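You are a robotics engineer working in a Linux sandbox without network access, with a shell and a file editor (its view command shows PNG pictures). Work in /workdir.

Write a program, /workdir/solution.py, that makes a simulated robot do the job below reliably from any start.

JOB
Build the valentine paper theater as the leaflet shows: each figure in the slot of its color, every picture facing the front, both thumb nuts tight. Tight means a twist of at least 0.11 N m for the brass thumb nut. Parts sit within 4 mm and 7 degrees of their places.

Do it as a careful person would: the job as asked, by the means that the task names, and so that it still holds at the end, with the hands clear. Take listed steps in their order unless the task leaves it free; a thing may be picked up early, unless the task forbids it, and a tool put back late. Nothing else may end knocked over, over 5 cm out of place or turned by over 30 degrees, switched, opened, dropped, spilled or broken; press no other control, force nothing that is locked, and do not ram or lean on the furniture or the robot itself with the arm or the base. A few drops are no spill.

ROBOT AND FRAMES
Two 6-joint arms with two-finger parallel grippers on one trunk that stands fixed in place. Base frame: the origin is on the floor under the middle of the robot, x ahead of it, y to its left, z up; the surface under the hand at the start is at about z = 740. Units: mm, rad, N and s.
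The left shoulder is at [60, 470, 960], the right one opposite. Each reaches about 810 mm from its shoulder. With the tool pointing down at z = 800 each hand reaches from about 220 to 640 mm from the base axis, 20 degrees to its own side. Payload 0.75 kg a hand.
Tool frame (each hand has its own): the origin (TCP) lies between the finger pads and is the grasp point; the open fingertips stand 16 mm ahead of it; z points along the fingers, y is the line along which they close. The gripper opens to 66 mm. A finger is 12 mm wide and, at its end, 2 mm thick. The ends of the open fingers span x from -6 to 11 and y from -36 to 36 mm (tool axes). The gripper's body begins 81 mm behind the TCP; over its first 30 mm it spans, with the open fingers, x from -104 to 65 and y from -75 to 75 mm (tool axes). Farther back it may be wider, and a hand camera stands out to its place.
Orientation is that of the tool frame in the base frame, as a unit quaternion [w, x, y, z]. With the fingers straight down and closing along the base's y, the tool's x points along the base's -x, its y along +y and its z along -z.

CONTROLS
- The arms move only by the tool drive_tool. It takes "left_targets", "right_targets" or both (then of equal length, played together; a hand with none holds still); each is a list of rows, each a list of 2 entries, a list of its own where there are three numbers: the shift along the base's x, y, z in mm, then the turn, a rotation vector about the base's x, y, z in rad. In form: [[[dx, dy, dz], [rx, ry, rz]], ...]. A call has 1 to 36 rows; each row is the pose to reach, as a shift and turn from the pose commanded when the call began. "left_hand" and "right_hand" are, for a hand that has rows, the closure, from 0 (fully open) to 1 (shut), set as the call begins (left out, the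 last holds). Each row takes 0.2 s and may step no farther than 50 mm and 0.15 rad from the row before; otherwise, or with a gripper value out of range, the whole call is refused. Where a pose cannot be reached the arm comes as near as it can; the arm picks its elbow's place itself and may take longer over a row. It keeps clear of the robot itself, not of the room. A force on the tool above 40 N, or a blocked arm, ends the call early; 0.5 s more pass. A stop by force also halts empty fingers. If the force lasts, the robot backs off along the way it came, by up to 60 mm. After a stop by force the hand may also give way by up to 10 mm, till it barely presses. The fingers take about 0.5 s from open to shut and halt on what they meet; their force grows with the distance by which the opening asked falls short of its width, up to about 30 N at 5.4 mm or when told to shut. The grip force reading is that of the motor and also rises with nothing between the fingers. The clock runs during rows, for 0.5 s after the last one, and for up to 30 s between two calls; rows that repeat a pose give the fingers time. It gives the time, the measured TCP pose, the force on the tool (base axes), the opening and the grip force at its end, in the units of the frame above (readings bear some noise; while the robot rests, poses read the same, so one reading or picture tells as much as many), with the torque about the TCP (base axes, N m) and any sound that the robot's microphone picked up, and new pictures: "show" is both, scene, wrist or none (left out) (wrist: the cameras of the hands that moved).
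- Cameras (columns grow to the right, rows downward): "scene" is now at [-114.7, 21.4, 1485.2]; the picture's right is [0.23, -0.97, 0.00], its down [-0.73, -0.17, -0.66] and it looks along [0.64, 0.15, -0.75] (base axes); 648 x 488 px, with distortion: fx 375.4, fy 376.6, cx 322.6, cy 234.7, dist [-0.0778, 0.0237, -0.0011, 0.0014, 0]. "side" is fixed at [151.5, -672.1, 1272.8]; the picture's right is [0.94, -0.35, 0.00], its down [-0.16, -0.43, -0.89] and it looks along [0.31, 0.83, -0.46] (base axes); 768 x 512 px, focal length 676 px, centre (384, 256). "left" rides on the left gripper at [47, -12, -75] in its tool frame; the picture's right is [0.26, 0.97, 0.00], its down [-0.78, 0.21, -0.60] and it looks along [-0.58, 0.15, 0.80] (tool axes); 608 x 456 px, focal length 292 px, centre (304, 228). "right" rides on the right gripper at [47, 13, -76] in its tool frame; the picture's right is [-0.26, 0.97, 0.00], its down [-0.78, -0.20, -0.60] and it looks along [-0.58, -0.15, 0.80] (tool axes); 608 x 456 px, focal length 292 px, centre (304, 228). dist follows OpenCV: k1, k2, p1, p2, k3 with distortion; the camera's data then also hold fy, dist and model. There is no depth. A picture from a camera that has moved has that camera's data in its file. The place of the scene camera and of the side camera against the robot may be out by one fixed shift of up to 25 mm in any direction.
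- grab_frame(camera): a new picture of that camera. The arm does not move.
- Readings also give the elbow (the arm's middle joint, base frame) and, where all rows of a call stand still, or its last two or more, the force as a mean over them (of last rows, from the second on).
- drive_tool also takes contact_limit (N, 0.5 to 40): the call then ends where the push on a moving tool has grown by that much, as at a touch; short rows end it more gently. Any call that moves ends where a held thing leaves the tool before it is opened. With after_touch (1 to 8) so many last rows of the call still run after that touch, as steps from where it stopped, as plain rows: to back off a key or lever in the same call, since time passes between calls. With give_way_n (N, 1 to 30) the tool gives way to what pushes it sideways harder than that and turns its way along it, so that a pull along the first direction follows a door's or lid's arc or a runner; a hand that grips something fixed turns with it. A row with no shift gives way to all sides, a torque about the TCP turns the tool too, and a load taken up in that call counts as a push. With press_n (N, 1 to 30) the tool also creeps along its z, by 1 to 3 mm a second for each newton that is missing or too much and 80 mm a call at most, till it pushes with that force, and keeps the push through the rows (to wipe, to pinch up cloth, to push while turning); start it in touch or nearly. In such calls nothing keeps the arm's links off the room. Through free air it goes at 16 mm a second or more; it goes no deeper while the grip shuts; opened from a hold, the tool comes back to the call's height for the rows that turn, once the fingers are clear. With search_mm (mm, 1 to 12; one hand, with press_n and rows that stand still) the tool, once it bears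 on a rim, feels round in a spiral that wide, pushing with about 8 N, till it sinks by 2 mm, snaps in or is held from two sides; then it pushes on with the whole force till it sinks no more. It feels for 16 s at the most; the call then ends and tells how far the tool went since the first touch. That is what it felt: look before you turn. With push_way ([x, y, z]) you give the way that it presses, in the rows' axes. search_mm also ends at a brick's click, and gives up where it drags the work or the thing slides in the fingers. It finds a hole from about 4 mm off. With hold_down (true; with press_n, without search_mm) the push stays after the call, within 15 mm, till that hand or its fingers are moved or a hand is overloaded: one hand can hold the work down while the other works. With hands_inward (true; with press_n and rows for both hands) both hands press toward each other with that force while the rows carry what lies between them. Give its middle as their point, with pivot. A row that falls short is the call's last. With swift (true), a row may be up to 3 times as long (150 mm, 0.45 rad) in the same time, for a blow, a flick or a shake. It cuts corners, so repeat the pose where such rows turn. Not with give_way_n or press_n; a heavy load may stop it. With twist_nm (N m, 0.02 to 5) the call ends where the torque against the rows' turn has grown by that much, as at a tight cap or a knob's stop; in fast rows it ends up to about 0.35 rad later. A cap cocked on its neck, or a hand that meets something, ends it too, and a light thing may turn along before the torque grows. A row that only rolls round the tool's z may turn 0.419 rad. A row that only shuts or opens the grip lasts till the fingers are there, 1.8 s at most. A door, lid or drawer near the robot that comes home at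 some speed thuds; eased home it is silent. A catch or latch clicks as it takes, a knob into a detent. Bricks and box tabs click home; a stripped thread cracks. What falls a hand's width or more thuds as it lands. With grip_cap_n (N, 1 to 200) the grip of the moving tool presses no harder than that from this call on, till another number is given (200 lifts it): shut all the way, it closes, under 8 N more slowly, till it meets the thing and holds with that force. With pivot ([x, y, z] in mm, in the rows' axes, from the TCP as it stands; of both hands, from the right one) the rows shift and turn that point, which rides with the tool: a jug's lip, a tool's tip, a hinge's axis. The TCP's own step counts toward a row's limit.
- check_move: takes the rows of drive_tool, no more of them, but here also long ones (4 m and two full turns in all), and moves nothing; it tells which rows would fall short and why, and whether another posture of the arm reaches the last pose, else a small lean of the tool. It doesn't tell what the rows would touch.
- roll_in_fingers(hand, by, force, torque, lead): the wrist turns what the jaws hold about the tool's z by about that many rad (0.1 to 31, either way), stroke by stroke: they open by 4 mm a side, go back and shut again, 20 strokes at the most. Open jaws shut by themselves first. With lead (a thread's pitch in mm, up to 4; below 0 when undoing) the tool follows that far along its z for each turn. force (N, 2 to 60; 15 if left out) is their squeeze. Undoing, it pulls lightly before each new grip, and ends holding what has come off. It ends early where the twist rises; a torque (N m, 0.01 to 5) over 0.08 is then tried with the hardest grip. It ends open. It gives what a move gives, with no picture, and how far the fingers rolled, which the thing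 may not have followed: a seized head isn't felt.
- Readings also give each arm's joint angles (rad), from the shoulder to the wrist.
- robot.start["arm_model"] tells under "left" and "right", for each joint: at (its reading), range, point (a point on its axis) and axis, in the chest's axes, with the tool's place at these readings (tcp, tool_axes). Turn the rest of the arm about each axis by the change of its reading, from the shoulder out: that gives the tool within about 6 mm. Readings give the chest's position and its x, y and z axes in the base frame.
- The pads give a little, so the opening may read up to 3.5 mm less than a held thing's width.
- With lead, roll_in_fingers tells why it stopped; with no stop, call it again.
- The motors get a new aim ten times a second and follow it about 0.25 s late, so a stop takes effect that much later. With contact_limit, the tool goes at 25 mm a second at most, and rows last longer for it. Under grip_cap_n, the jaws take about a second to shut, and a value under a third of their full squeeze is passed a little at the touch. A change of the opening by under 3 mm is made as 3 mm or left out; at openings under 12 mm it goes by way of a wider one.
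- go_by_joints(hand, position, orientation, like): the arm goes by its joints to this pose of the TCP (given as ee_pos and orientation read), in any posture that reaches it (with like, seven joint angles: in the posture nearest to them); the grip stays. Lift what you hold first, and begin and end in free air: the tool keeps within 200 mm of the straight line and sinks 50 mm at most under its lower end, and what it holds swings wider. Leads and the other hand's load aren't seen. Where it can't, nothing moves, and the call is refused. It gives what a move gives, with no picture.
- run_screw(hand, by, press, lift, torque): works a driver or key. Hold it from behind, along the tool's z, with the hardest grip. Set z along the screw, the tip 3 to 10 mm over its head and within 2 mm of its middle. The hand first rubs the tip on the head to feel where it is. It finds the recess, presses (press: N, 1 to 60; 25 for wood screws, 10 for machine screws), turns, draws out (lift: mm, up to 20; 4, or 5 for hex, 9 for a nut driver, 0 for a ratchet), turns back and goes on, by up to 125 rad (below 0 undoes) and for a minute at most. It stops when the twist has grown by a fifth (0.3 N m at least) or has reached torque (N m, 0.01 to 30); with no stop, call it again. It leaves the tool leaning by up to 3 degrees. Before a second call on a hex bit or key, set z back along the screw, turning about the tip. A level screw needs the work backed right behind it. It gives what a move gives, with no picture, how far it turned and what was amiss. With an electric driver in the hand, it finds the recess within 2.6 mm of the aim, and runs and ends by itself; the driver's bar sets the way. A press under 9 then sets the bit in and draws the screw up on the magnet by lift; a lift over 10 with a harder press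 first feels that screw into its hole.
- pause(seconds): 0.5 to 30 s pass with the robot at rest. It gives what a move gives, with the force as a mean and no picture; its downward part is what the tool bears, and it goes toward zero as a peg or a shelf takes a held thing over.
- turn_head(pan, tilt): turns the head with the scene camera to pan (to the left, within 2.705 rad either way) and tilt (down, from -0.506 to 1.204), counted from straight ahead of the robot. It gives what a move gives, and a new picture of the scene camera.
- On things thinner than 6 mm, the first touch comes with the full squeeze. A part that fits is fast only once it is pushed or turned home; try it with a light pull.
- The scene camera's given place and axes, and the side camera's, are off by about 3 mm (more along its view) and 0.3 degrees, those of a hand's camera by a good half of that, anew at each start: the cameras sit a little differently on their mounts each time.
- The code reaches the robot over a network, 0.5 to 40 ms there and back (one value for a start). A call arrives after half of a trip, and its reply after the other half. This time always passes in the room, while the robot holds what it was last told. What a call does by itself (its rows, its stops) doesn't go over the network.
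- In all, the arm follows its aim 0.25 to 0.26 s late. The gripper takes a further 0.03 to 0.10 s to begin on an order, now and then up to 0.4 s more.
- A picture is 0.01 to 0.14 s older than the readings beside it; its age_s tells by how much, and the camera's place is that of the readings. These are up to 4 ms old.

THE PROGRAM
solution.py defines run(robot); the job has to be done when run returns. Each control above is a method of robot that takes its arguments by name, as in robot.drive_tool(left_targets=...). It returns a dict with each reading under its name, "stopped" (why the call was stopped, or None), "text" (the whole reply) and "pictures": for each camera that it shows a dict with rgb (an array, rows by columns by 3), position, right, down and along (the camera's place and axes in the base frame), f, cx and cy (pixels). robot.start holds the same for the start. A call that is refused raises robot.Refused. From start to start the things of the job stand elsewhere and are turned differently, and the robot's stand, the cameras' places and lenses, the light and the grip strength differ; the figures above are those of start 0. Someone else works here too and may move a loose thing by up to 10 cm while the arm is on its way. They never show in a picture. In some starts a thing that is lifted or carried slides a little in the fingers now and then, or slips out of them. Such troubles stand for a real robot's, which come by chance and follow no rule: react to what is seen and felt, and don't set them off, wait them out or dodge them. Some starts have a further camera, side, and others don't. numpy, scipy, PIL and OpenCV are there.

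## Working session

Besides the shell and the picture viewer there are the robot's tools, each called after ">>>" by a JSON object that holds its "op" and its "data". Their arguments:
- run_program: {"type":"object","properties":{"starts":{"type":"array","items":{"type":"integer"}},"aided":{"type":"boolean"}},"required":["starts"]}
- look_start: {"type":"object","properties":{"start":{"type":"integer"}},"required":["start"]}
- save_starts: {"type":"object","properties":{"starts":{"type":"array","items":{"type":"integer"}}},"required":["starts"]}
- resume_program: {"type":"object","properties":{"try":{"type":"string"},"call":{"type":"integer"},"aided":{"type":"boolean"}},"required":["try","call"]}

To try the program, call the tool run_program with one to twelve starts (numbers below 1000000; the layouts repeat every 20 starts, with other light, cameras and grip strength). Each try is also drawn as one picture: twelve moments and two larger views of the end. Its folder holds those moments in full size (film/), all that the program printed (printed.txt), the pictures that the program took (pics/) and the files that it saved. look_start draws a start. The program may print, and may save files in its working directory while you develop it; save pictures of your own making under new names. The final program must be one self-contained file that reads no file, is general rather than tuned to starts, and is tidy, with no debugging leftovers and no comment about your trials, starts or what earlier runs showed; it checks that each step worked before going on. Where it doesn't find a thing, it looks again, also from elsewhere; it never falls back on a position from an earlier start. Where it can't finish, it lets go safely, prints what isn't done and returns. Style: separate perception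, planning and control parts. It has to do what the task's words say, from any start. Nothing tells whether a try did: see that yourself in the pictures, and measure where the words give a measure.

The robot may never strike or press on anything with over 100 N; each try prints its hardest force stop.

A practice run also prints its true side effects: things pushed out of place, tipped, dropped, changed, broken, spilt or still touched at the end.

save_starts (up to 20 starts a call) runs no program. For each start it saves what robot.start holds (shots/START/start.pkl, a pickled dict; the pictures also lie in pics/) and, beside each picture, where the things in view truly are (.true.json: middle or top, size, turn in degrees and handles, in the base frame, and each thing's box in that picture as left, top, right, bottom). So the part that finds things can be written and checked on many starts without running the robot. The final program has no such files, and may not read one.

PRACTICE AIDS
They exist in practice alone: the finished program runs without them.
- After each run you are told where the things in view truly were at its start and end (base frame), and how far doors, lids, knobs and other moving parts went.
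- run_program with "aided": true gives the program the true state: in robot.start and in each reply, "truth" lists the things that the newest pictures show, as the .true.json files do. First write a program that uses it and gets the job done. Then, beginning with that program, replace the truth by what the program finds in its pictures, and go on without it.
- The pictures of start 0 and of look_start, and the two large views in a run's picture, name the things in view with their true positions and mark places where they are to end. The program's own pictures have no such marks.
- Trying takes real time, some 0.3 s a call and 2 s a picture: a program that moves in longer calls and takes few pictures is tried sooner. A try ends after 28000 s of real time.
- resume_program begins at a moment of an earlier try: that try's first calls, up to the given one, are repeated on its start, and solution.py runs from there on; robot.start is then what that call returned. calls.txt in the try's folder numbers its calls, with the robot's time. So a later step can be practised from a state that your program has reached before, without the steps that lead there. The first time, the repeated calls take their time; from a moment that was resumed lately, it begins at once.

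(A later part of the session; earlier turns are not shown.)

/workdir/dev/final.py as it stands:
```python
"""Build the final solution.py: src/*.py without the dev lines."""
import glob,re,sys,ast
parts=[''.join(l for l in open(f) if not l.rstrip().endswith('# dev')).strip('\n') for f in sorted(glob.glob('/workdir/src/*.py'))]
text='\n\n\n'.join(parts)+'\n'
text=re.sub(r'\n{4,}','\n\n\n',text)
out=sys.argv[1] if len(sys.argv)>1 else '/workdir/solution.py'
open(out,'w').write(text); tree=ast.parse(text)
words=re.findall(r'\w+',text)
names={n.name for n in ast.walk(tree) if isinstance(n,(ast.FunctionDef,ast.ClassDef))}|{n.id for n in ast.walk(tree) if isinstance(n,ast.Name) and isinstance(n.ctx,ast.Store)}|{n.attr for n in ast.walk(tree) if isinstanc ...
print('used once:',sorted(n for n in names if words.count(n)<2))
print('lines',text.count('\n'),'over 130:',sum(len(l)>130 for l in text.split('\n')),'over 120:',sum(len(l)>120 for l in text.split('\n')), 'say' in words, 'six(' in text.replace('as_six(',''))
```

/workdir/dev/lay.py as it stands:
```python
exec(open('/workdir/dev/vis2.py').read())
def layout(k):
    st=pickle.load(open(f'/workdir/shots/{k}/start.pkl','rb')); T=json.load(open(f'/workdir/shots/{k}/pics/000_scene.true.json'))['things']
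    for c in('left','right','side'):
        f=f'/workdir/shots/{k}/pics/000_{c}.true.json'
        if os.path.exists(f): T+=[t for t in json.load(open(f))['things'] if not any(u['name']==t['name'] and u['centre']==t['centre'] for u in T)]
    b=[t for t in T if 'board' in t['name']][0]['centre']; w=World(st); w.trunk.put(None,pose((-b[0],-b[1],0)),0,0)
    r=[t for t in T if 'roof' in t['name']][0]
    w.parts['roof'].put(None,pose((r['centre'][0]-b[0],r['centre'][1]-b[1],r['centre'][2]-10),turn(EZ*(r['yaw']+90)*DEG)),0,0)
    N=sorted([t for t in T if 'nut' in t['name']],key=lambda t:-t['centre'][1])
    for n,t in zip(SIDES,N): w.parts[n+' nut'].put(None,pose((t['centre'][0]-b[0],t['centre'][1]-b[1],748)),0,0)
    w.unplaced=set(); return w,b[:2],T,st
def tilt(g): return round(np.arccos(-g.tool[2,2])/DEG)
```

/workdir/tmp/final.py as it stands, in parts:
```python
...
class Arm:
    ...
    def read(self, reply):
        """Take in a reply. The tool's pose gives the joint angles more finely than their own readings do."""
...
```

```bash
cd /workdir; for i in $(seq 1 55); do pgrep -f dev/fake.py >/dev/null || break; sleep 10; done; cat tmp/f1.txt tmp/f2.txt; for k in 3 12; do grep -E "TROUBLE|SLID|RESCUE|MOVE|END|Error" tmp/fake$k/out.txt | cut -c1-170; done
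```

```text
  FAKE call 111 SLIDE left wall 
  FAKE call 249 DROP left nut 
Trouble: the left nut left the fingers
  FAKE let go left nut [-87.7 205.6 758.9  78.7 -87.  113.5] back up
  FAKE let go left nut [-45.5 223.7 750.   19.  -37.2 121.6] back up
  FAKE let go left nut [-44.7 220.7 746.7   3.5  -6.7 125.9] back up
  FAKE call 527 TOUCH left red flat -1.1
The theater is built.
layout 3 calls 538 time 1270 not seated: [] {'left nut': np.float64(0.37), 'right nut': np.float64(0.37)} stage [ 41.    0.5 764.    0.    0.   -0. ] cpu 368
rss 179
  FAKE call 19 MOVE roof 
  FAKE let go roof [-150.8    0.1  746.1   -0.1   -0.     0. ] back up
  FAKE call 360 DROP right nut 
Trouble: the right nut left the fingers
  FAKE call 480 TOUCH left red flat -1.1
The theater is built.
layout 12 calls 489 time 1169 not seated: [] {'left nut': np.float64(0.28), 'right nut': np.float64(0.37)} stage [ 38.3  -0.3 764.    0.    0.   -0.1] cpu 394
rss 177
392 TROUBLE the left nut left the fingers
399 RESCUE [-109.78  149.72  754.04] top [ 0. -0. -1.] back -0.0
399 MOVE ('left', 'lean', np.float64(42.999999999999936), array([-88.  , 205.2 , 760.56]), array([ 0.5 , -0.87, -0.02]))
421 RESCUE [-84.72 200.91 760.34] top [ 0.51 -0.86 -0.  ] back -1.0
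421 MOVE ('left', 'lean', np.float64(-14.00000000000001), array([-45.  , 223.36, 752.42]), array([ 0.  , -0.56,  0.83]))
445 RESCUE [-45.45 220.53 755.73] top [ 0.01 -0.55  0.83] back -0.55
445 MOVE ('left', 'lean', np.float64(-42.0), array([-45.  , 220.63, 748.73]), array([ 0.  , -0.1 ,  0.99]))
465 RESCUE [-44.75 219.85 753.92] top [ 0.   -0.01  1.  ] back -0.0
566 RESCUE [-129.8  -134.85  754.04] top [-0.  0.  1.] back 0.0
693 RESCUE [ -69.99 -154.87  768.48] top [ 0. -0.  1.] back -0.0
770 END cpu 366.53 sim 1270.1 wall 371.48
524 TROUBLE the right nut left the fingers
531 RESCUE [ -99.97 -119.94  754.04] top [-0.  0.  1.] back 0.0
629 RESCUE [ -69.95 -154.79  768.47] top [-0.  0.  1.] back 0.0
703 END cpu 392.98 sim 1169.4 wall 400.13
```

```bash
cd /workdir; export OMP_NUM_THREADS=1 OPENBLAS_NUM_THREADS=1; cp -r src bak/src_032; python3 dev/final.py; python3 -m py_compile solution.py && python3 -c "
import ast,builtins,symtable
src=open('solution.py').read()
import runpy; g=runpy.run_path('solution.py')
def walk(t):
    for s in t.get_symbols():
        if s.is_global() and s.is_referenced() and s.get_name() not in g and not hasattr(builtins,s.get_name()): print('undefined',s.get_name(),t.get_name())
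    for c in t.get_children(): walk(c)
walk(symtable.symtable(src,'s','exec')); print('checked')"; grep -n "dev\b\|open(" solution.py; grep -n "print(" solution.py; cp solution.py bak/solution_032.py
```

```text
used once: []
lines 2645 over 130: 0 over 120: 0 False False
undefined centre top
checked
2620:                print("Trouble:", trouble)
2639:        print("Trouble:", trouble)
2643:        print("The hands could not be drawn clear.")
2645:    print("Not done: " + ", ".join(missing) if missing else "The theater is built.")
```

```bash
cd /workdir; grep -n "centre" solution.py | head -20; python3 --version
```

```text
145:    def box(self, centre, size, low, high, sides, top=None):
146:        return self.prism(rectangle(centre, size), 2, low, high, sides, None, top)
174:def rectangle(centre, size):
175:    return np.array(centre, float) + np.array([[-1, -1], [1, -1], [1, 1], [-1, 1]]) * np.array(size) / 2
178:def circle(centre, diameter, count=20):
180:    return np.array(centre, float) + diameter / 2 * np.c_[np.cos(angles), np.sin(angles)]
183:def arc(centre, radius, first, last):
185:    return list(np.array(centre, float) + radius * np.c_[np.cos(angles), np.sin(angles)])
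255:             (60, 100, 68), (115, 108, 100), [(circle(centre, 5.1, 10), (150, 135, 65)) for centre in FLOWERS],
289:    for centre, size, top, slot in stands:
290:        shape.box(centre, size, BOARD_TOP, top, WOOD_SIDE, WOOD).paint(rectangle(centre, slot), top, DARK)
298:    for centre, colour in FIGURE_SLOTS.values():
299:        shape.paint(rectangle(centre, (13, 26)), 0, colour).paint(rectangle(centre, (3.4, 16.5)), 0, DARK, 2)
391:        self.f, self.centre = float(picture["f"]), np.array([picture["cx"], picture["cy"]], float) - 0.5
394:            lens = np.array([[self.f, 0, self.centre[0]], [0, picture.get("fy", self.f), self.centre[1]], [0, 0, 1]])
413:        return self.f * in_camera[..., :2] / np.maximum(in_camera[..., 2:], 1e-3) + self.centre
470:                across, down = ((np.arange(low[i], high[i], dtype=np.float32) - view.centre[i]) / view.f
572:    def solve(self, slopes, centre, reach, guess):
573:        """The likeliest unknowns (a priori normal about `centre`), their information and each point's agreement."""
574:        values, width = self.best_guess(slopes, reach) if guess else (np.zeros(len(centre)), max(reach / 3, 0.8))
Python 3.13.15
```

>>> {"op": "run_program", "data": {"starts": [1012,1013,1014,1015,1016,1017,1018,1019,1020,1021,1022,1023]}}

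```text
start 1012: the program ran to its end; ended at 1570 s after 771 calls; force stops 0; side effects: none; picture: runs/032_start1012/film.png
truly, at the start (base frame, mm): grooved side wall middle [535.0, 121.0, 826.0], turned -90.0 degrees; grooved side wall middle [535.0, -175.0, 826.0], turned 90.0 degrees; blue sky flat middle [590.0, -299.0, 810.0], turned -90.0 degrees; green garden flat middle [492.0, 245.0, 810.0], turned -90.0 degrees; pink hearts flat middle [490.0, -299.0, 810.0], turned -90.0 degrees; red curtain flat middle [590.0, 245.0, 810.0], turned -90.0 degrees; bear figure middle [390.0, -337.0, 790.0], turned -90.0 degrees; puppy figure middle [390.0, 282.0, 792.0], turned -90.0 degrees; lamb figure middle [355.0, 208.0, 786.0], turned -90.0 degrees; mail box figure middle [355.0, -262.0, 781.0], turned -90.0 degrees; yellow flower bush middle [390.0, -182.0, 768.0], turned -90.0 degrees; theater roof middle [360.0, -27.0, 766.0], turned -90.0 degrees; heart crest middle [390.0, 128.0, 783.0], turned -90.0 degrees; brass thumb nut middle [330.0, 108.0, 754.0], turned -90.0 degrees; brass thumb nut middle [330.0, -162.0, 754.0], turned -90.0 degrees; blue project board middle [460.0, -27.0, 752.0], turned -90.0 degrees
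truly, at the end (base frame, mm): grooved side wall middle [502.0, 39.0, 826.0], turned -91.0 degrees; grooved side wall middle [498.0, -103.0, 826.0], turned 88.0 degrees; blue sky flat middle [536.0, -33.0, 823.0], turned -91.0 degrees; green garden flat middle [512.0, -32.0, 823.0], turned -91.0 degrees; pink hearts flat middle [488.0, -32.0, 823.0], turned -91.0 degrees; red curtain flat middle [464.0, -31.0, 823.0], turned -91.0 degrees; bear figure middle [500.0, -13.0, 792.0], turned -91.0 degrees; puppy figure middle [499.0, -53.0, 794.0], turned -91.0 degrees; lamb figure middle [523.0, -35.0, 788.0], turned -91.0 degrees; mail box figure middle [476.0, 11.0, 783.0], turned -91.0 degrees; yellow flower bush middle [447.0, -61.0, 770.0], turned -91.0 degrees; theater roof middle [500.0, -31.0, 893.0], turned -91.0 degrees; heart crest middle [500.0, -31.0, 924.0], turned -91.0 degrees; brass thumb nut middle [502.0, 41.0, 897.0], turned -137.0 degrees; brass thumb nut middle [498.0, -106.0, 897.0], turned -169.0 degrees
Trouble: the green flat does not sit at its place
The theater is built.

start 1013: the program ran to its end; ended at 1471 s after 738 calls; force stops 0; side effects: none; picture: runs/032_start1013/film.png
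truly, at the start (base frame, mm): grooved side wall middle [535.0, 121.0, 826.0], turned -90.0 degrees; grooved side wall middle [535.0, -175.0, 826.0], turned 90.0 degrees; blue sky flat middle [590.0, -299.0, 810.0], turned -90.0 degrees; green garden flat middle [492.0, 245.0, 810.0], turned -90.0 degrees; pink hearts flat middle [490.0, -299.0, 810.0], turned -90.0 degrees; red curtain flat middle [590.0, 245.0, 810.0], turned -90.0 degrees; bear figure middle [390.0, -337.0, 790.0], turned -90.0 degrees; puppy figure middle [390.0, 282.0, 792.0], turned -90.0 degrees; lamb figure middle [355.0, 208.0, 786.0], turned -90.0 degrees; mail box figure middle [355.0, -262.0, 781.0], turned -90.0 degrees; yellow flower bush middle [390.0, -182.0, 768.0], turned -90.0 degrees; theater roof middle [360.0, -27.0, 766.0], turned -90.0 degrees; heart crest middle [390.0, 128.0, 783.0], turned -90.0 degrees; brass thumb nut middle [323.0, 118.0, 754.0], turned -54.0 degrees; brass thumb nut middle [330.0, -162.0, 754.0], turned -90.0 degrees; blue project board middle [460.0, -27.0, 752.0], turned -90.0 degrees
truly, at the end (base frame, mm): grooved side wall middle [495.0, 34.0, 826.0], turned -93.0 degrees; grooved side wall middle [488.0, -108.0, 826.0], turned 87.0 degrees; blue sky flat middle [528.0, -38.0, 823.0], turned -93.0 degrees; green garden flat middle [504.0, -37.0, 823.0], turned -93.0 degrees; pink hearts flat middle [480.0, -36.0, 823.0], turned -93.0 degrees; red curtain flat middle [456.0, -35.0, 823.0], turned -93.0 degrees; bear figure middle [492.0, -17.0, 792.0], turned -93.0 degrees; puppy figure middle [491.0, -58.0, 794.0], turned -93.0 degrees; lamb figure middle [516.0, -40.0, 788.0], turned -93.0 degrees; mail box figure middle [470.0, 7.0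, 783.0], turned -93.0 degrees; yellow flower bush middle [438.0, -64.0, 770.0], turned -93.0 degrees; theater roof middle [492.0, -36.0, 893.0], turned -93.0 degrees; heart crest middle [492.0, -36.0, 924.0], turned -93.0 degrees; brass thumb nut middle [495.0, 37.0, 897.0], turned -74.0 degrees; brass thumb nut middle [488.0, -110.0, 897.0], turned -146.0 degrees
The theater is built.

start 1014: the program ran to its end; ended at 1582 s after 779 calls; force stops 0; side effects: none; picture: runs/032_start1014/film.png
truly, at the start (base frame, mm): grooved side wall middle [585.0, 171.0, 826.0], turned -90.0 degrees; grooved side wall middle [585.0, -125.0, 826.0], turned 90.0 degrees; blue sky flat middle [640.0, -249.0, 810.0], turned -90.0 degrees; green garden flat middle [542.0, 295.0, 810.0], turned -90.0 degrees; pink hearts flat middle [540.0, -249.0, 810.0], turned -90.0 degrees; red curtain flat middle [640.0, 295.0, 810.0], turned -90.0 degrees; bear figure middle [440.0, -287.0, 790.0], turned -90.0 degrees; puppy figure middle [440.0, 332.0, 792.0], turned -90.0 degrees; lamb figure middle [405.0, 258.0, 786.0], turned -90.0 degrees; mail box figure middle [405.0, -212.0, 781.0], turned -90.0 degrees; yellow flower bush middle [440.0, -132.0, 768.0], turned -90.0 degrees; theater roof middle [410.0, 23.0, 766.0], turned -90.0 degrees; heart crest middle [440.0, 178.0, 783.0], turned -90.0 degrees; brass thumb nut middle [380.0, 158.0, 754.0], turned -90.0 degrees; brass thumb nut middle [385.0, -150.0, 754.0], turned -34.0 degrees; blue project board middle [510.0, 23.0, 752.0], turned -90.0 degrees
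truly, at the end (base frame, mm): grooved side wall middle [546.0, 83.0, 826.0], turned -94.0 degrees; grooved side wall middle [538.0, -58.0, 826.0], turned 86.0 degrees; blue sky flat middle [578.0, 11.0, 823.0], turned -94.0 degrees; green garden flat middle [554.0, 12.0, 823.0], turned -94.0 degrees; pink hearts flat middle [530.0, 14.0, 823.0], turned -94.0 degrees; red curtain flat middle [506.0, 15.0, 823.0], turned -93.0 degrees; bear figure middle [543.0, 32.0, 792.0], turned -94.0 degrees; puppy figure middle [541.0, -8.0, 794.0], turned -94.0 degrees; lamb figure middle [565.0, 9.0, 788.0], turned -94.0 degrees; mail box figure middle [520.0, 58.0, 783.0], turned -93.0 degrees; yellow flower bush middle [488.0, -14.0, 770.0], turned -94.0 degrees; theater roof middle [542.0, 13.0, 893.0], turned -93.0 degrees; heart crest middle [542.0, 13.0, 924.0], turned -93.0 degrees; brass thumb nut middle [546.0, 86.0, 897.0], turned -113.0 degrees; brass thumb nut middle [537.0, -60.0, 897.0], turned -54.0 degrees
The theater is built.

start 1015: the program ran to its end; ended at 2424 s after 1187 calls; force stops 0; side effects: none; picture: runs/032_start1015/film.png
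truly, at the start (base frame, mm): grooved side wall middle [635.0, 121.0, 826.0], turned -90.0 degrees; grooved side wall middle [635.0, -175.0, 826.0], turned 90.0 degrees; blue sky flat middle [690.0, -299.0, 810.0], turned -90.0 degrees; green garden flat middle [592.0, 245.0, 810.0], turned -90.0 degrees; pink hearts flat middle [590.0, -299.0, 810.0], turned -90.0 degrees; red curtain flat middle [690.0, 245.0, 810.0], turned -90.0 degrees; bear figure middle [490.0, -337.0, 790.0], turned -90.0 degrees; puppy figure middle [490.0, 282.0, 792.0], turned -90.0 degrees; lamb figure middle [455.0, 208.0, 786.0], turned -90.0 degrees; mail box figure middle [455.0, -262.0, 781.0], turned -90.0 degrees; yellow flower bush middle [490.0, -182.0, 768.0], turned -90.0 degrees; theater roof middle [460.0, -27.0, 766.0], turned -90.0 degrees; heart crest middle [490.0, 128.0, 783.0], turned -90.0 degrees; brass thumb nut middle [425.0, 142.0, 754.0], turned -119.0 degrees; brass thumb nut middle [430.0, -162.0, 754.0], turned -90.0 degrees; blue project board middle [560.0, -27.0, 752.0], turned -90.0 degrees
truly, at the end (base frame, mm): grooved side wall middle [609.0, 50.0, 826.0], turned -88.0 degrees; grooved side wall middle [614.0, -91.0, 826.0], turned 92.0 degrees; blue sky flat middle [648.0, -19.0, 823.0], turned -88.0 degrees; green garden flat middle [624.0, -20.0, 823.0], turned -88.0 degrees; pink hearts flat middle [600.0, -21.0, 823.0], turned -88.0 degrees; red curtain flat middle [576.0, -21.0, 823.0], turned -88.0 degrees; bear figure middle [612.0, -1.0, 792.0], turned -88.0 degrees; puppy figure middle [613.0, -41.0, 794.0], turned -88.0 degrees; lamb figure middle [636.0, -22.0, 788.0], turned -88.0 degrees; mail box figure middle [587.0, 22.0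, 783.0], turned -88.0 degrees; yellow flower bush middle [561.0, -52.0, 770.0], turned -88.0 degrees; theater roof middle [613.0, -20.0, 893.0], turned -88.0 degrees; heart crest middle [613.0, -20.0, 924.0], turned -88.0 degrees; brass thumb nut middle [609.0, 53.0, 897.0], turned -159.0 degrees; brass thumb nut middle [615.0, -94.0, 897.0], turned -108.0 degrees
Trouble: the puppy does not sit at its place
Trouble: the puppy does not sit at its place
Trouble: the blue flat left the fingers
Trouble: the green flat does not sit at its place
The theater is built.

start 1016: the program ran to its end; ended at 1767 s after 898 calls; force stops 0; side effects: none; picture: runs/032_start1016/film.png
truly, at the start (base frame, mm): grooved side wall middle [535.0, 221.0, 826.0], turned -90.0 degrees; grooved side wall middle [535.0, -75.0, 826.0], turned 90.0 degrees; blue sky flat middle [590.0, -199.0, 810.0], turned -90.0 degrees; green garden flat middle [492.0, 345.0, 810.0], turned -90.0 degrees; pink hearts flat middle [490.0, -199.0, 810.0], turned -90.0 degrees; red curtain flat middle [590.0, 345.0, 810.0], turned -90.0 degrees; bear figure middle [390.0, -237.0, 790.0], turned -90.0 degrees; puppy figure middle [390.0, 382.0, 792.0], turned -90.0 degrees; lamb figure middle [355.0, 308.0, 786.0], turned -90.0 degrees; mail box figure middle [355.0, -162.0, 781.0], turned -90.0 degrees; yellow flower bush middle [390.0, -82.0, 768.0], turned -90.0 degrees; theater roof middle [360.0, 73.0, 766.0], turned -90.0 degrees; heart crest middle [390.0, 228.0, 783.0], turned -90.0 degrees; brass thumb nut middle [310.0, 247.0, 754.0], turned 109.0 degrees; brass thumb nut middle [323.0, -106.0, 754.0], turned -30.0 degrees; blue project board middle [460.0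, 73.0, 752.0], turned -90.0 degrees
truly, at the end (base frame, mm): grooved side wall middle [493.0, 128.0, 827.0], turned -94.0 degrees; grooved side wall middle [486.0, -13.0, 827.0], turned 87.0 degrees; blue sky flat middle [525.0, 56.0, 823.0], turned -93.0 degrees; green garden flat middle [501.0, 57.0, 823.0], turned -93.0 degrees; pink hearts flat middle [477.0, 58.0, 823.0], turned -93.0 degrees; red curtain flat middle [454.0, 60.0, 823.0], turned -93.0 degrees; bear figure middle [491.0, 77.0, 792.0], turned -94.0 degrees; puppy figure middle [488.0, 36.0, 794.0], turned -94.0 degrees; lamb figure middle [513.0, 54.0, 788.0], turned -94.0 degrees; mail box figure middle [468.0, 102.0, 783.0], turned -94.0 degrees; yellow flower bush middle [436.0, 31.0, 770.0], turned -93.0 degrees; theater roof middle [491.0, 57.0, 893.0], turned -93.0 degrees; heart crest middle [491.0, 57.0, 924.0], turned -93.0 degrees; brass thumb nut middle [494.0, 130.0, 897.0], turned 60.0 degrees; brass thumb nut middle [486.0, -15.0, 897.0], turned -52.0 degrees
Trouble: the pink flat does not go in
The theater is built.

start 1017: the program crashed; ended at 1617 s after 866 calls; force stops 0; side effects: none; picture: runs/032_start1017/film.png
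truly, at the start (base frame, mm): grooved side wall middle [635.0, 171.0, 826.0], turned -90.0 degrees; grooved side wall middle [635.0, -125.0, 826.0], turned 90.0 degrees; blue sky flat middle [690.0, -249.0, 810.0], turned -90.0 degrees; green garden flat middle [592.0, 295.0, 810.0], turned -90.0 degrees; pink hearts flat middle [590.0, -249.0, 810.0], turned -90.0 degrees; red curtain flat middle [690.0, 295.0, 810.0], turned -90.0 degrees; bear figure middle [490.0, -287.0, 790.0], turned -90.0 degrees; puppy figure middle [490.0, 332.0, 792.0], turned -90.0 degrees; lamb figure middle [455.0, 258.0, 786.0], turned -90.0 degrees; mail box figure middle [455.0, -212.0, 781.0], turned -90.0 degrees; yellow flower bush middle [490.0, -132.0, 768.0], turned -90.0 degrees; theater roof middle [438.0, 22.0, 763.0], turned 45.0 degrees; heart crest middle [490.0, 178.0, 783.0], turned -90.0 degrees; brass thumb nut middle [410.0, 148.0, 754.0], turned 148.0 degrees; brass thumb nut middle [430.0, -112.0, 754.0], turned -90.0 degrees; blue project board middle [560.0, 23.0, 752.0], turned -90.0 degrees
truly, at the end (base frame, mm): grooved side wall middle [557.0, 55.0, 826.0], turned -89.0 degrees; grooved side wall middle [560.0, -87.0, 827.0], turned 91.0 degrees; blue sky flat middle [595.0, -15.0, 823.0], turned -89.0 degrees; green garden flat middle [571.0, -15.0, 823.0], turned -89.0 degrees; pink hearts flat middle [547.0, -16.0, 823.0], turned -89.0 degrees; red curtain flat middle [523.0, -16.0, 823.0], turned -89.0 degrees; bear figure middle [559.0, 4.0, 792.0], turned -89.0 degrees; puppy figure middle [559.0, -37.0, 794.0], turned -89.0 degrees; lamb figure middle [583.0, -18.0, 788.0], turned -89.0 degrees; mail box figure middle [534.0, 27.0, 783.0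], turned -89.0 degrees; yellow flower bush middle [490.0, -132.0, 768.0], turned -90.0 degrees; theater roof middle [559.0, -15.0, 893.0], turned 91.0 degrees; heart crest middle [490.0, 178.0, 783.0], turned -90.0 degrees; brass thumb nut middle [557.0, 57.0, 897.0], turned 129.0 degrees; brass thumb nut middle [457.0, -168.0, 754.0], turned -88.0 degrees; theater stage middle [555.0, -16.0, 756.0], turned -89.0 degrees
Trouble: the right wall does not go in
Trouble: the right nut is not where it was seen
Traceback (most recent call last):
  File "solution.py", line 2636, in run
    crew.persist(crew.do, job)
    ~~~~~~~~~~~~^^^^^^^^^^^^^^
  File "solution.py", line 2618, in persist
    return action(*details)
  File "solution.py", line 2596, in do
    self.take_up(job)
    ~~~~~~~~~~~~^^^^^
  File "solution.py", line 2565, in take_up
    self.rescue(job)
    ~~~~~~~~~~~^^^^^
  File "solution.py", line 2531, in rescue
    self.seek_fallen(job)
    ~~~~~~~~~~~~~~~~^^^^^
  File "solution.py", line 2506, in seek_fallen
    if self.look_for_fallen(job):
       ~~~~~~~~~~~~~~~~~~~~^^^^^
  File "solution.py", line 2501, in look_for_fallen
    self.world.find_fallen(hand.picture(), part, job.stand)
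    ~~~~~~~~~~~~~~~~~~~~~~^^^^^^^^^^^^^^^^^^^^^^^^^^^^^^^^^
  File "solution.py", line 1034, in find_fallen
    if part.name != "bush" and part.pose[2, 2] > 0.99 and shows_collar(view, part):
                                                          ~~~~~~~~~~~~^^^^^^^^^^^^
  File "solution.py", line 882, in shows_collar
    pixels = view.project(middle_of(nut) + 5 * EZ + arcs).astype(np.float32)
             ^^^^^^^^^^^^
AttributeError: 'View' object has no attribute 'project'

start 1018: the program ran to its end; ended at 1402 s after 701 calls; force stops 0; side effects: none; picture: runs/032_start1018/film.png
truly, at the start (base frame, mm): grooved side wall middle [485.0, 121.0, 826.0], turned -90.0 degrees; grooved side wall middle [485.0, -175.0, 826.0], turned 90.0 degrees; blue sky flat middle [540.0, -299.0, 810.0], turned -90.0 degrees; green garden flat middle [442.0, 245.0, 810.0], turned -90.0 degrees; pink hearts flat middle [440.0, -299.0, 810.0], turned -90.0 degrees; red curtain flat middle [540.0, 245.0, 810.0], turned -90.0 degrees; bear figure middle [340.0, -337.0, 790.0], turned -90.0 degrees; puppy figure middle [340.0, 282.0, 792.0], turned -90.0 degrees; lamb figure middle [305.0, 208.0, 786.0], turned -90.0 degrees; mail box figure middle [305.0, -262.0, 781.0], turned -90.0 degrees; yellow flower bush middle [340.0, -182.0, 768.0], turned -90.0 degrees; theater roof middle [310.0, -27.0, 766.0], turned -90.0 degrees; heart crest middle [340.0, 128.0, 783.0], turned -90.0 degrees; brass thumb nut middle [297.0, 117.0, 754.0], turned -108.0 degrees; brass thumb nut middle [277.0, -194.0, 754.0], turned 28.0 degrees; theater stage middle [451.0, -27.0, 756.0], turned -90.0 degrees
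truly, at the end (base frame, mm): grooved side wall middle [447.0, 35.0, 826.0], turned -92.0 degrees; grooved side wall middle [443.0, -107.0, 826.0], turned 88.0 degrees; blue sky flat middle [480.0, -37.0, 823.0], turned -92.0 degrees; green garden flat middle [456.0, -36.0, 823.0], turned -92.0 degrees; pink hearts flat middle [432.0, -35.0, 823.0], turned -92.0 degrees; red curtain flat middle [409.0, -35.0, 823.0], turned -92.0 degrees; bear figure middle [445.0, -17.0, 792.0], turned -92.0 degrees; puppy figure middle [444.0, -57.0, 794.0], turned -92.0 degrees; lamb figure middle [468.0, -39.0, 788.0], turned -92.0 degrees; mail box figure middle [422.0, 8.0, 783.0], turned -92.0 degrees; yellow flower bush middle [391.0, -64.0, 770.0], turned -92.0 degrees; theater roof middle [445.0, -35.0, 893.0], turned -92.0 degrees; heart crest middle [445.0, -35.0, 924.0], turned -92.0 degrees; brass thumb nut middle [447.0, 37.0, 897.0], turned 11.0 degrees; brass thumb nut middle [443.0, -110.0, 897.0], turned -10.0 degrees
The theater is built.

start 1019: the program ran to its end; ended at 1568 s after 748 calls; force stops 0; side effects: none; picture: runs/032_start1019/film.png
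truly, at the start (base frame, mm): grooved side wall middle [535.0, 221.0, 826.0], turned -90.0 degrees; grooved side wall middle [535.0, -75.0, 826.0], turned 90.0 degrees; blue sky flat middle [590.0, -199.0, 810.0], turned -90.0 degrees; green garden flat middle [492.0, 345.0, 810.0], turned -90.0 degrees; pink hearts flat middle [490.0, -199.0, 810.0], turned -90.0 degrees; red curtain flat middle [590.0, 345.0, 810.0], turned -90.0 degrees; bear figure middle [390.0, -237.0, 790.0], turned -90.0 degrees; puppy figure middle [390.0, 382.0, 792.0], turned -90.0 degrees; lamb figure middle [355.0, 308.0, 786.0], turned -90.0 degrees; mail box figure middle [355.0, -162.0, 781.0], turned -90.0 degrees; yellow flower bush middle [390.0, -82.0, 768.0], turned -90.0 degrees; theater roof middle [341.0, 119.0, 766.0], turned -20.0 degrees; heart crest middle [390.0, 228.0, 783.0], turned -90.0 degrees; brass thumb nut middle [359.0, 255.0, 754.0], turned 133.0 degrees; brass thumb nut middle [339.0, -96.0, 754.0], turned -170.0 degrees; blue project board middle [460.0, 73.0, 752.0], turned -90.0 degrees
truly, at the end (base frame, mm): grooved side wall middle [500.0, 138.0, 826.0], turned -91.0 degrees; grooved side wall middle [498.0, -3.0, 826.0], turned 89.0 degrees; blue sky flat middle [535.0, 66.0, 823.0], turned -91.0 degrees; green garden flat middle [511.0, 67.0, 823.0], turned -91.0 degrees; pink hearts flat middle [487.0, 67.0, 823.0], turned -91.0 degrees; red curtain flat middle [463.0, 69.0, 823.0], turned -91.0 degrees; bear figure middle [500.0, 87.0, 792.0], turned -91.0 degrees; puppy figure middle [499.0, 47.0, 794.0], turned -91.0 degrees; lamb figure middle [523.0, 64.0, 788.0], turned -91.0 degrees; mail box figure middle [476.0, 110.0, 783.0],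 turned -91.0 degrees; yellow flower bush middle [446.0, 38.0, 770.0], turned -91.0 degrees; theater roof middle [500.0, 68.0, 893.0], turned 89.0 degrees; heart crest middle [500.0, 68.0, 924.0], turned -91.0 degrees; brass thumb nut middle [500.0, 141.0, 897.0], turned 95.0 degrees; brass thumb nut middle [498.0, -6.0, 897.0], turned 169.0 degrees
The theater is built.

start 1020: the program ran to its end; ended at 1605 s after 835 calls; force stops 0; side effects: none; picture: runs/032_start1020/film.png
truly, at the start (base frame, mm): grooved side wall middle [535.0, 221.0, 826.0], turned -90.0 degrees; grooved side wall middle [535.0, -75.0, 826.0], turned 90.0 degrees; blue sky flat middle [590.0, -199.0, 810.0], turned -90.0 degrees; green garden flat middle [492.0, 345.0, 810.0], turned -90.0 degrees; pink hearts flat middle [490.0, -199.0, 810.0], turned -90.0 degrees; red curtain flat middle [590.0, 345.0, 810.0], turned -90.0 degrees; bear figure middle [390.0, -237.0, 790.0], turned -90.0 degrees; puppy figure middle [390.0, 382.0, 792.0], turned -90.0 degrees; lamb figure middle [355.0, 308.0, 786.0], turned -90.0 degrees; mail box figure middle [355.0, -162.0, 781.0], turned -90.0 degrees; yellow flower bush middle [390.0, -82.0, 768.0], turned -90.0 degrees; theater roof middle [341.0, 121.0, 766.0], turned 4.0 degrees; heart crest middle [390.0, 228.0, 783.0], turned -90.0 degrees; brass thumb nut middle [347.0, 217.0, 754.0], turned -45.0 degrees; brass thumb nut middle [336.0, -102.0, 754.0], turned 165.0 degrees; blue project board middle [460.0, 73.0, 752.0], turned -90.0 degrees
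truly, at the end (base frame, mm): grooved side wall middle [495.0, 134.0, 826.0], turned -94.0 degrees; grooved side wall middle [486.0, -8.0, 826.0], turned 86.0 degrees; blue sky flat middle [526.0, 60.0, 823.0], turned -94.0 degrees; green garden flat middle [502.0, 62.0, 823.0], turned -94.0 degrees; pink hearts flat middle [478.0, 64.0, 823.0], turned -94.0 degrees; red curtain flat middle [455.0, 65.0, 823.0], turned -94.0 degrees; bear figure middle [492.0, 82.0, 792.0], turned -94.0 degrees; puppy figure middle [489.0, 42.0, 794.0], turned -94.0 degrees; lamb figure middle [514.0, 59.0, 788.0], turned -94.0 degrees; mail box figure middle [469.0, 107.0, 783.0], turned -94.0 degrees; yellow flower bush middle [436.0, 37.0, 770.0], turned -94.0 degrees; theater roof middle [491.0, 62.0, 893.0], turned 86.0 degrees; heart crest middle [491.0, 62.0, 924.0], turned -94.0 degrees; brass thumb nut middle [496.0, 136.0, 897.0], turned -88.0 degrees; brass thumb nut middle [485.0, -11.0, 897.0], turned 138.0 degrees
The theater is built.

start 1021: the program ran to its end; ended at 1672 s after 805 calls; force stops 0; side effects: none; picture: runs/032_start1021/film.png
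truly, at the start (base frame, mm): grooved side wall middle [535.0, 171.0, 826.0], turned -90.0 degrees; grooved side wall middle [535.0, -125.0, 826.0], turned 90.0 degrees; blue sky flat middle [590.0, -249.0, 810.0], turned -90.0 degrees; green garden flat middle [492.0, 295.0, 810.0], turned -90.0 degrees; pink hearts flat middle [490.0, -249.0, 810.0], turned -90.0 degrees; red curtain flat middle [590.0, 295.0, 810.0], turned -90.0 degrees; bear figure middle [390.0, -287.0, 790.0], turned -90.0 degrees; puppy figure middle [390.0, 332.0, 792.0], turned -90.0 degrees; lamb figure middle [355.0, 258.0, 786.0], turned -90.0 degrees; mail box figure middle [355.0, -212.0, 781.0], turned -90.0 degrees; yellow flower bush middle [390.0, -132.0, 768.0], turned -90.0 degrees; theater roof middle [331.0, 32.0, 764.0], turned 130.0 degrees; heart crest middle [390.0, 178.0, 783.0], turned -90.0 degrees; brass thumb nut middle [320.0, 198.0, 754.0], turned 146.0 degrees; brass thumb nut middle [330.0, -112.0, 754.0], turned -90.0 degrees; blue project board middle [460.0, 23.0, 752.0], turned -90.0 degrees
truly, at the end (base frame, mm): grooved side wall middle [505.0, 94.0, 826.0], turned -90.0 degrees; grooved side wall middle [508.0, -48.0, 826.0], turned 91.0 degrees; blue sky flat middle [542.0, 24.0, 823.0], turned -89.0 degrees; green garden flat middle [518.0, 24.0, 823.0], turned -89.0 degrees; pink hearts flat middle [494.0, 24.0, 823.0], turned -89.0 degrees; red curtain flat middle [470.0, 23.0, 823.0], turned -89.0 degrees; bear figure middle [506.0, 43.0, 792.0], turned -89.0 degrees; puppy figure middle [508.0, 2.0, 794.0], turned -89.0 degrees; lamb figure middle [530.0, 22.0, 788.0], turned -89.0 degrees; mail box figure middle [481.0, 66.0, 783.0],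 turned -89.0 degrees; yellow flower bush middle [454.0, -8.0, 770.0], turned -89.0 degrees; theater roof middle [507.0, 24.0, 893.0], turned 92.0 degrees; heart crest middle [507.0, 24.0, 924.0], turned -88.0 degrees; brass thumb nut middle [505.0, 97.0, 897.0], turned 140.0 degrees; brass thumb nut middle [508.0, -50.0, 897.0], turned -130.0 degrees
Trouble: the right arm stopped: stopped in row 7 (right hand): the held thing left the tool; the commanded pose is now the measured one
Trouble: no free way for the right hand
The theater is built.

start 1022: the program crashed; ended at 943 s after 498 calls; force stops 0; side effects: none; picture: runs/032_start1022/film.png
truly, at the start (base frame, mm): grooved side wall middle [485.0, 171.0, 826.0], turned -90.0 degrees; grooved side wall middle [485.0, -125.0, 826.0], turned 90.0 degrees; blue sky flat middle [540.0, -249.0, 810.0], turned -90.0 degrees; green garden flat middle [442.0, 295.0, 810.0], turned -90.0 degrees; pink hearts flat middle [440.0, -249.0, 810.0], turned -90.0 degrees; red curtain flat middle [540.0, 295.0, 810.0], turned -90.0 degrees; bear figure middle [340.0, -287.0, 790.0], turned -90.0 degrees; puppy figure middle [340.0, 332.0, 792.0], turned -90.0 degrees; lamb figure middle [305.0, 258.0, 786.0], turned -90.0 degrees; mail box figure middle [305.0, -212.0, 781.0], turned -90.0 degrees; yellow flower bush middle [340.0, -132.0, 768.0], turned -90.0 degrees; theater roof middle [310.0, 23.0, 766.0], turned -90.0 degrees; heart crest middle [340.0, 178.0, 783.0], turned -90.0 degrees; brass thumb nut middle [270.0, 228.0, 754.0], turned -153.0 degrees; brass thumb nut middle [260.0, -111.0, 754.0], turned 157.0 degrees; blue project board middle [410.0, 23.0, 752.0], turned -90.0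 degrees
truly, at the end (base frame, mm): grooved side wall middle [413.0, 85.0, 826.0], turned -93.0 degrees; grooved side wall middle [408.0, -57.0, 826.0], turned 88.0 degrees; blue sky flat middle [446.0, 12.0, 823.0], turned -92.0 degrees; green garden flat middle [422.0, 13.0, 823.0], turned -92.0 degrees; pink hearts flat middle [398.0, 14.0, 823.0], turned -92.0 degrees; red curtain flat middle [375.0, 15.0, 823.0], turned -92.0 degrees; bear figure middle [411.0, 33.0, 792.0], turned -92.0 degrees; puppy figure middle [410.0, -7.0, 794.0], turned -92.0 degrees; lamb figure middle [434.0, 10.0, 788.0], turned -92.0 degrees; mail box figure middle [388.0, 58.0, 783.0], turned -92.0 degrees; yellow flower bush middle [340.0, -132.0, 768.0], turned -90.0 degrees; theater roof middle [410.0, 14.0, 893.0], turned -92.0 degrees; heart crest middle [340.0, 178.0, 783.0], turned -90.0 degrees; brass thumb nut middle [413.0, 87.0, 897.0], turned 141.0 degrees; brass thumb nut middle [306.0, -143.0, 754.0], turned 156.0 degrees; theater stage middle [406.0, 14.0, 756.0], turned -92.0 degrees
Trouble: the right nut is not where it was seen
Traceback (most recent call last):
  File "solution.py", line 2636, in run
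    crew.persist(crew.do, job)
    ~~~~~~~~~~~~^^^^^^^^^^^^^^
  File "solution.py", line 2618, in persist
    return action(*details)
  File "solution.py", line 2596, in do
    self.take_up(job)
    ~~~~~~~~~~~~^^^^^
  File "solution.py", line 2565, in take_up
    self.rescue(job)
    ~~~~~~~~~~~^^^^^
  File "solution.py", line 2531, in rescue
    self.seek_fallen(job)
    ~~~~~~~~~~~~~~~~^^^^^
  File "solution.py", line 2506, in seek_fallen
    if self.look_for_fallen(job):
       ~~~~~~~~~~~~~~~~~~~~^^^^^
  File "solution.py", line 2501, in look_for_fallen
    self.world.find_fallen(hand.picture(), part, job.stand)
    ~~~~~~~~~~~~~~~~~~~~~~^^^^^^^^^^^^^^^^^^^^^^^^^^^^^^^^^
  File "solution.py", line 1034, in find_fallen
    if part.name != "bush" and part.pose[2, 2] > 0.99 and shows_collar(view, part):
                                                          ~~~~~~~~~~~~^^^^^^^^^^^^
  File "solution.py", line 882, in shows_collar
    pixels = view.project(middle_of(nut) + 5 * EZ + arcs).astype(np.float32)
             ^^^^^^^^^^^^
AttributeError: 'View' object has no attribute 'project'

start 1023: the program ran to its end; ended at 1662 s after 840 calls; force stops 0; side effects: none; picture: runs/032_start1023/film.png
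truly, at the start (base frame, mm): grooved side wall middle [535.0, 221.0, 826.0], turned -90.0 degrees; grooved side wall middle [535.0, -75.0, 826.0], turned 90.0 degrees; blue sky flat middle [590.0, -199.0, 810.0], turned -90.0 degrees; green garden flat middle [492.0, 345.0, 810.0], turned -90.0 degrees; pink hearts flat middle [490.0, -199.0, 810.0], turned -90.0 degrees; red curtain flat middle [590.0, 345.0, 810.0], turned -90.0 degrees; bear figure middle [390.0, -237.0, 790.0], turned -90.0 degrees; puppy figure middle [390.0, 382.0, 792.0], turned -90.0 degrees; lamb figure middle [355.0, 308.0, 786.0], turned -90.0 degrees; mail box figure middle [355.0, -162.0, 781.0], turned -90.0 degrees; yellow flower bush middle [390.0, -82.0, 768.0], turned -90.0 degrees; theater roof middle [312.0, 60.0, 761.0], turned 72.0 degrees; heart crest middle [390.0, 228.0, 783.0], turned -90.0 degrees; brass thumb nut middle [330.0, 208.0, 754.0], turned -90.0 degrees; brass thumb nut middle [330.0, -62.0, 754.0], turned -90.0 degrees; blue project board middle [460.0, 73.0, 752.0], turned -90.0 degrees
truly, at the end (base frame, mm): grooved side wall middle [502.0, 145.0, 826.0], turned -90.0 degrees; grooved side wall middle [503.0, 3.0, 826.0], turned 90.0 degrees; blue sky flat middle [538.0, 74.0, 823.0], turned -90.0 degrees; green garden flat middle [515.0, 74.0, 823.0], turned -90.0 degrees; pink hearts flat middle [490.0, 74.0, 823.0], turned -90.0 degrees; red curtain flat middle [467.0, 74.0, 823.0], turned -90.0 degrees; bear figure middle [503.0, 94.0, 792.0], turned -90.0 degrees; puppy figure middle [503.0, 53.0, 794.0], turned -90.0 degrees; lamb figure middle [527.0, 72.0, 788.0], turned -90.0 degrees; mail box figure middle [479.0, 117.0, 783.0], turned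 -90.0 degrees; yellow flower bush middle [451.0, 44.0, 770.0], turned -90.0 degrees; theater roof middle [503.0, 74.0, 893.0], turned 91.0 degrees; heart crest middle [503.0, 75.0, 924.0], turned -89.0 degrees; brass thumb nut middle [502.0, 147.0, 897.0], turned -130.0 degrees; brass thumb nut middle [503.0, 1.0, 897.0], turned -127.0 degrees
The theater is built.
```

```bash
cd /workdir; grep -n "# dev" src/*.py | grep -v "say(" | cut -c1-160; grep -n "project" src/*.py dev/vis.py | cut -c1-160; sed -n 1,60p src/d_vision.py
```

```text
src/d_vision.py:44:    def project(self, points):  # dev
src/d_vision.py:45:        return self.pixels(apply(inverse(self.pose), points))  # dev
src/d_vision.py:46:  # dev
src/e_belief.py:66:        self.last = edges, agrees, applied  # dev
src/f_arm.py:76:        self.force = np.array(reply[self.name + "_force"])  # dev
src/g_world.py:111:        keep(view, drawn)  # dev
src/g_world.py:210:        keep(view, self.drawn())  # dev
src/k_skills.py:259:        trace = []  # dev
src/k_skills.py:273:            trace.append((twist, *(inverse(held) @ turned(self.arm.pose, EZ * (start - self.angle), axis) @ pose(PAD))[:3, 3] - PAD))  # dev
src/d_vision.py:44:    def project(self, points):  # dev
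src/g_world.py:52:    pixels = view.project(middle_of(nut) + 5 * EZ + arcs).astype(np.float32)
dev/vis.py:21:    px=view.project(P.reshape(-1,3)).reshape(a.shape+(2,)).astype(np.float32)


# ============================================================================
# Perception: drawing the model into a camera and fitting it to the edges seen
# ============================================================================

OPPONENT = np.array([[0.25, 0.25, 0.25], [0.7, 0.0, -0.7], [-0.45, 0.9, -0.45]], np.float32)


def given_pose(picture):
    axes = np.array([picture["right"], picture["down"], picture["along"]], float).T
    return pose(picture["position"], turn(turn_vector(axes)))


class View:
    """A picture without lens distortion, and the pose believed for its camera."""

    def __init__(self, picture, camera):
        self.camera, self.pose = camera, camera.pose
        self.f, self.centre = float(picture["f"]), np.array([picture["cx"], picture["cy"]], float) - 0.5
        rgb = np.ascontiguousarray(picture["rgb"])
        if picture.get("dist") is not None:
            lens = np.array([[self.f, 0, self.centre[0]], [0, picture.get("fy", self.f), self.centre[1]], [0, 0, 1]])
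            plain = lens.copy()
            plain[1, 1] = self.f
            rgb = cv2.undistort(rgb, lens, np.array(picture["dist"], float), None, plain)
        self.rgb = rgb
        self.height, self.width = rgb.shape[:2]
        self.channels = cv2.GaussianBlur(rgb.astype(np.float32) @ OPPONENT.T, (0, 0), 0.6)
        self.robot = self.robot_mask()

    def robot_mask(self):
        """The large, nearly black areas: fingers and arms."""
        smooth = cv2.blur(self.rgb, (3, 3)).astype(np.float32)
        bright = smooth.max(2)
        limit = 0.4 * np.percentile(bright, 90)
        dark = (bright < limit) & (smooth[..., 0] - smooth[..., 2] < 0.2 * limit)
        dark = cv2.morphologyEx(dark.astype(np.uint8), cv2.MORPH_OPEN, np.ones((7, 7), np.uint8))
        return cv2.dilate(dark, np.ones((7, 7), np.uint8)) > 0

    def pixels(self, in_camera):
        return self.f * in_camera[..., :2] / np.maximum(in_camera[..., 2:], 1e-3) + self.centre

    def project(self, points):  # dev
        return self.pixels(apply(inverse(self.pose), points))  # dev
  # dev
    def inside(self, pixels, margin=2):
        return ((pixels >= margin) & (pixels < np.array([self.width, self.height]) - 1 - margin)).all(-1)


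def look_up(image, pixels):
    index = np.rint(pixels).astype(int)
    return image[np.clip(index[..., 1], 0, image.shape[0] - 1), np.clip(index[..., 0], 0, image.shape[1] - 1)]


def interpolate(image, pixels):
    pixels = pixels.astype(np.float32)
    return cv2.remap(image, pixels[..., 0], pixels[..., 1], cv2.INTER_CUBIC, borderMode=cv2.BORDER_REPLICATE)
```

```bash
cd /workdir; export OMP_NUM_THREADS=1 OPENBLAS_NUM_THREADS=1; sed -i '44,46s/  # dev$//' src/d_vision.py; sed -n 41,48p src/d_vision.py; python3 dev/final.py; diff bak/solution_032.py solution.py
(python3 dev/fake.py 2 "{'drop':{'left nut':'tipped(p,pose((-110,150,748)),180)'},'move':{'right nut':(30,-30,0,110)}}" > tmp/f1.txt 2>&1 &) ; (python3 dev/fake.py 13 "{'drop':{'right nut':'tipped(p,pose((-100,-120,748)),0)','bush':'lying(p,pose((-110,-140,748)),False)'},'slide':{'left wall':(0,0,9,0,0,0)}}" > tmp/f2.txt 2>&1 &)
python3 - <<'E'
import ast,numpy as np,cv2,builtins
from scipy.spatial import cKDTree
from scipy.spatial.transform import Rotation
t=ast.parse(open('/workdir/solution.py').read())
used={n.attr for n in ast.walk(t) if isinstance(n,ast.Attribute) and isinstance(n.ctx,ast.Load)}
made={n.attr for n in ast.walk(t) if isinstance(n,ast.Attribute) and isinstance(n.ctx,ast.Store)}|{n.name for n in ast.walk(t) if isinstance(n,ast.FunctionDef)}
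for c in ast.walk(t):
    if isinstance(c,ast.ClassDef):
        for s in c.body:
            if isinstance(s,ast.Assign): made|={n.id for x in s.targets for n in ast.walk(x) if isinstance(n,ast.Name)}
known=set().union(*[dir(x) for x in (np,np.ndarray,np.linalg,np.maximum,cv2,cKDTree,Rotation,list,dict,set,str,tuple)])
print(sorted(used-made-known))
E
```

```text
    def pixels(self, in_camera):
        return self.f * in_camera[..., :2] / np.maximum(in_camera[..., 2:], 1e-3) + self.centre

    def project(self, points):
        return self.pixels(apply(inverse(self.pose), points))

    def inside(self, pixels, margin=2):
        return ((pixels >= margin) & (pixels < np.array([self.width, self.height]) - 1 - margin)).all(-1)
used once: []
lines 2648 over 130: 0 over 120: 0 False False
414a415,417
>     def project(self, points):
>         return self.pixels(apply(inverse(self.pose), points))
> 
['Refused', 'default_rng', 'drive_tool', 'go_by_joints', 'grab_frame', 'permutation', 'start', 'stop', 'sweep', 'tool', 'turn_head']
```

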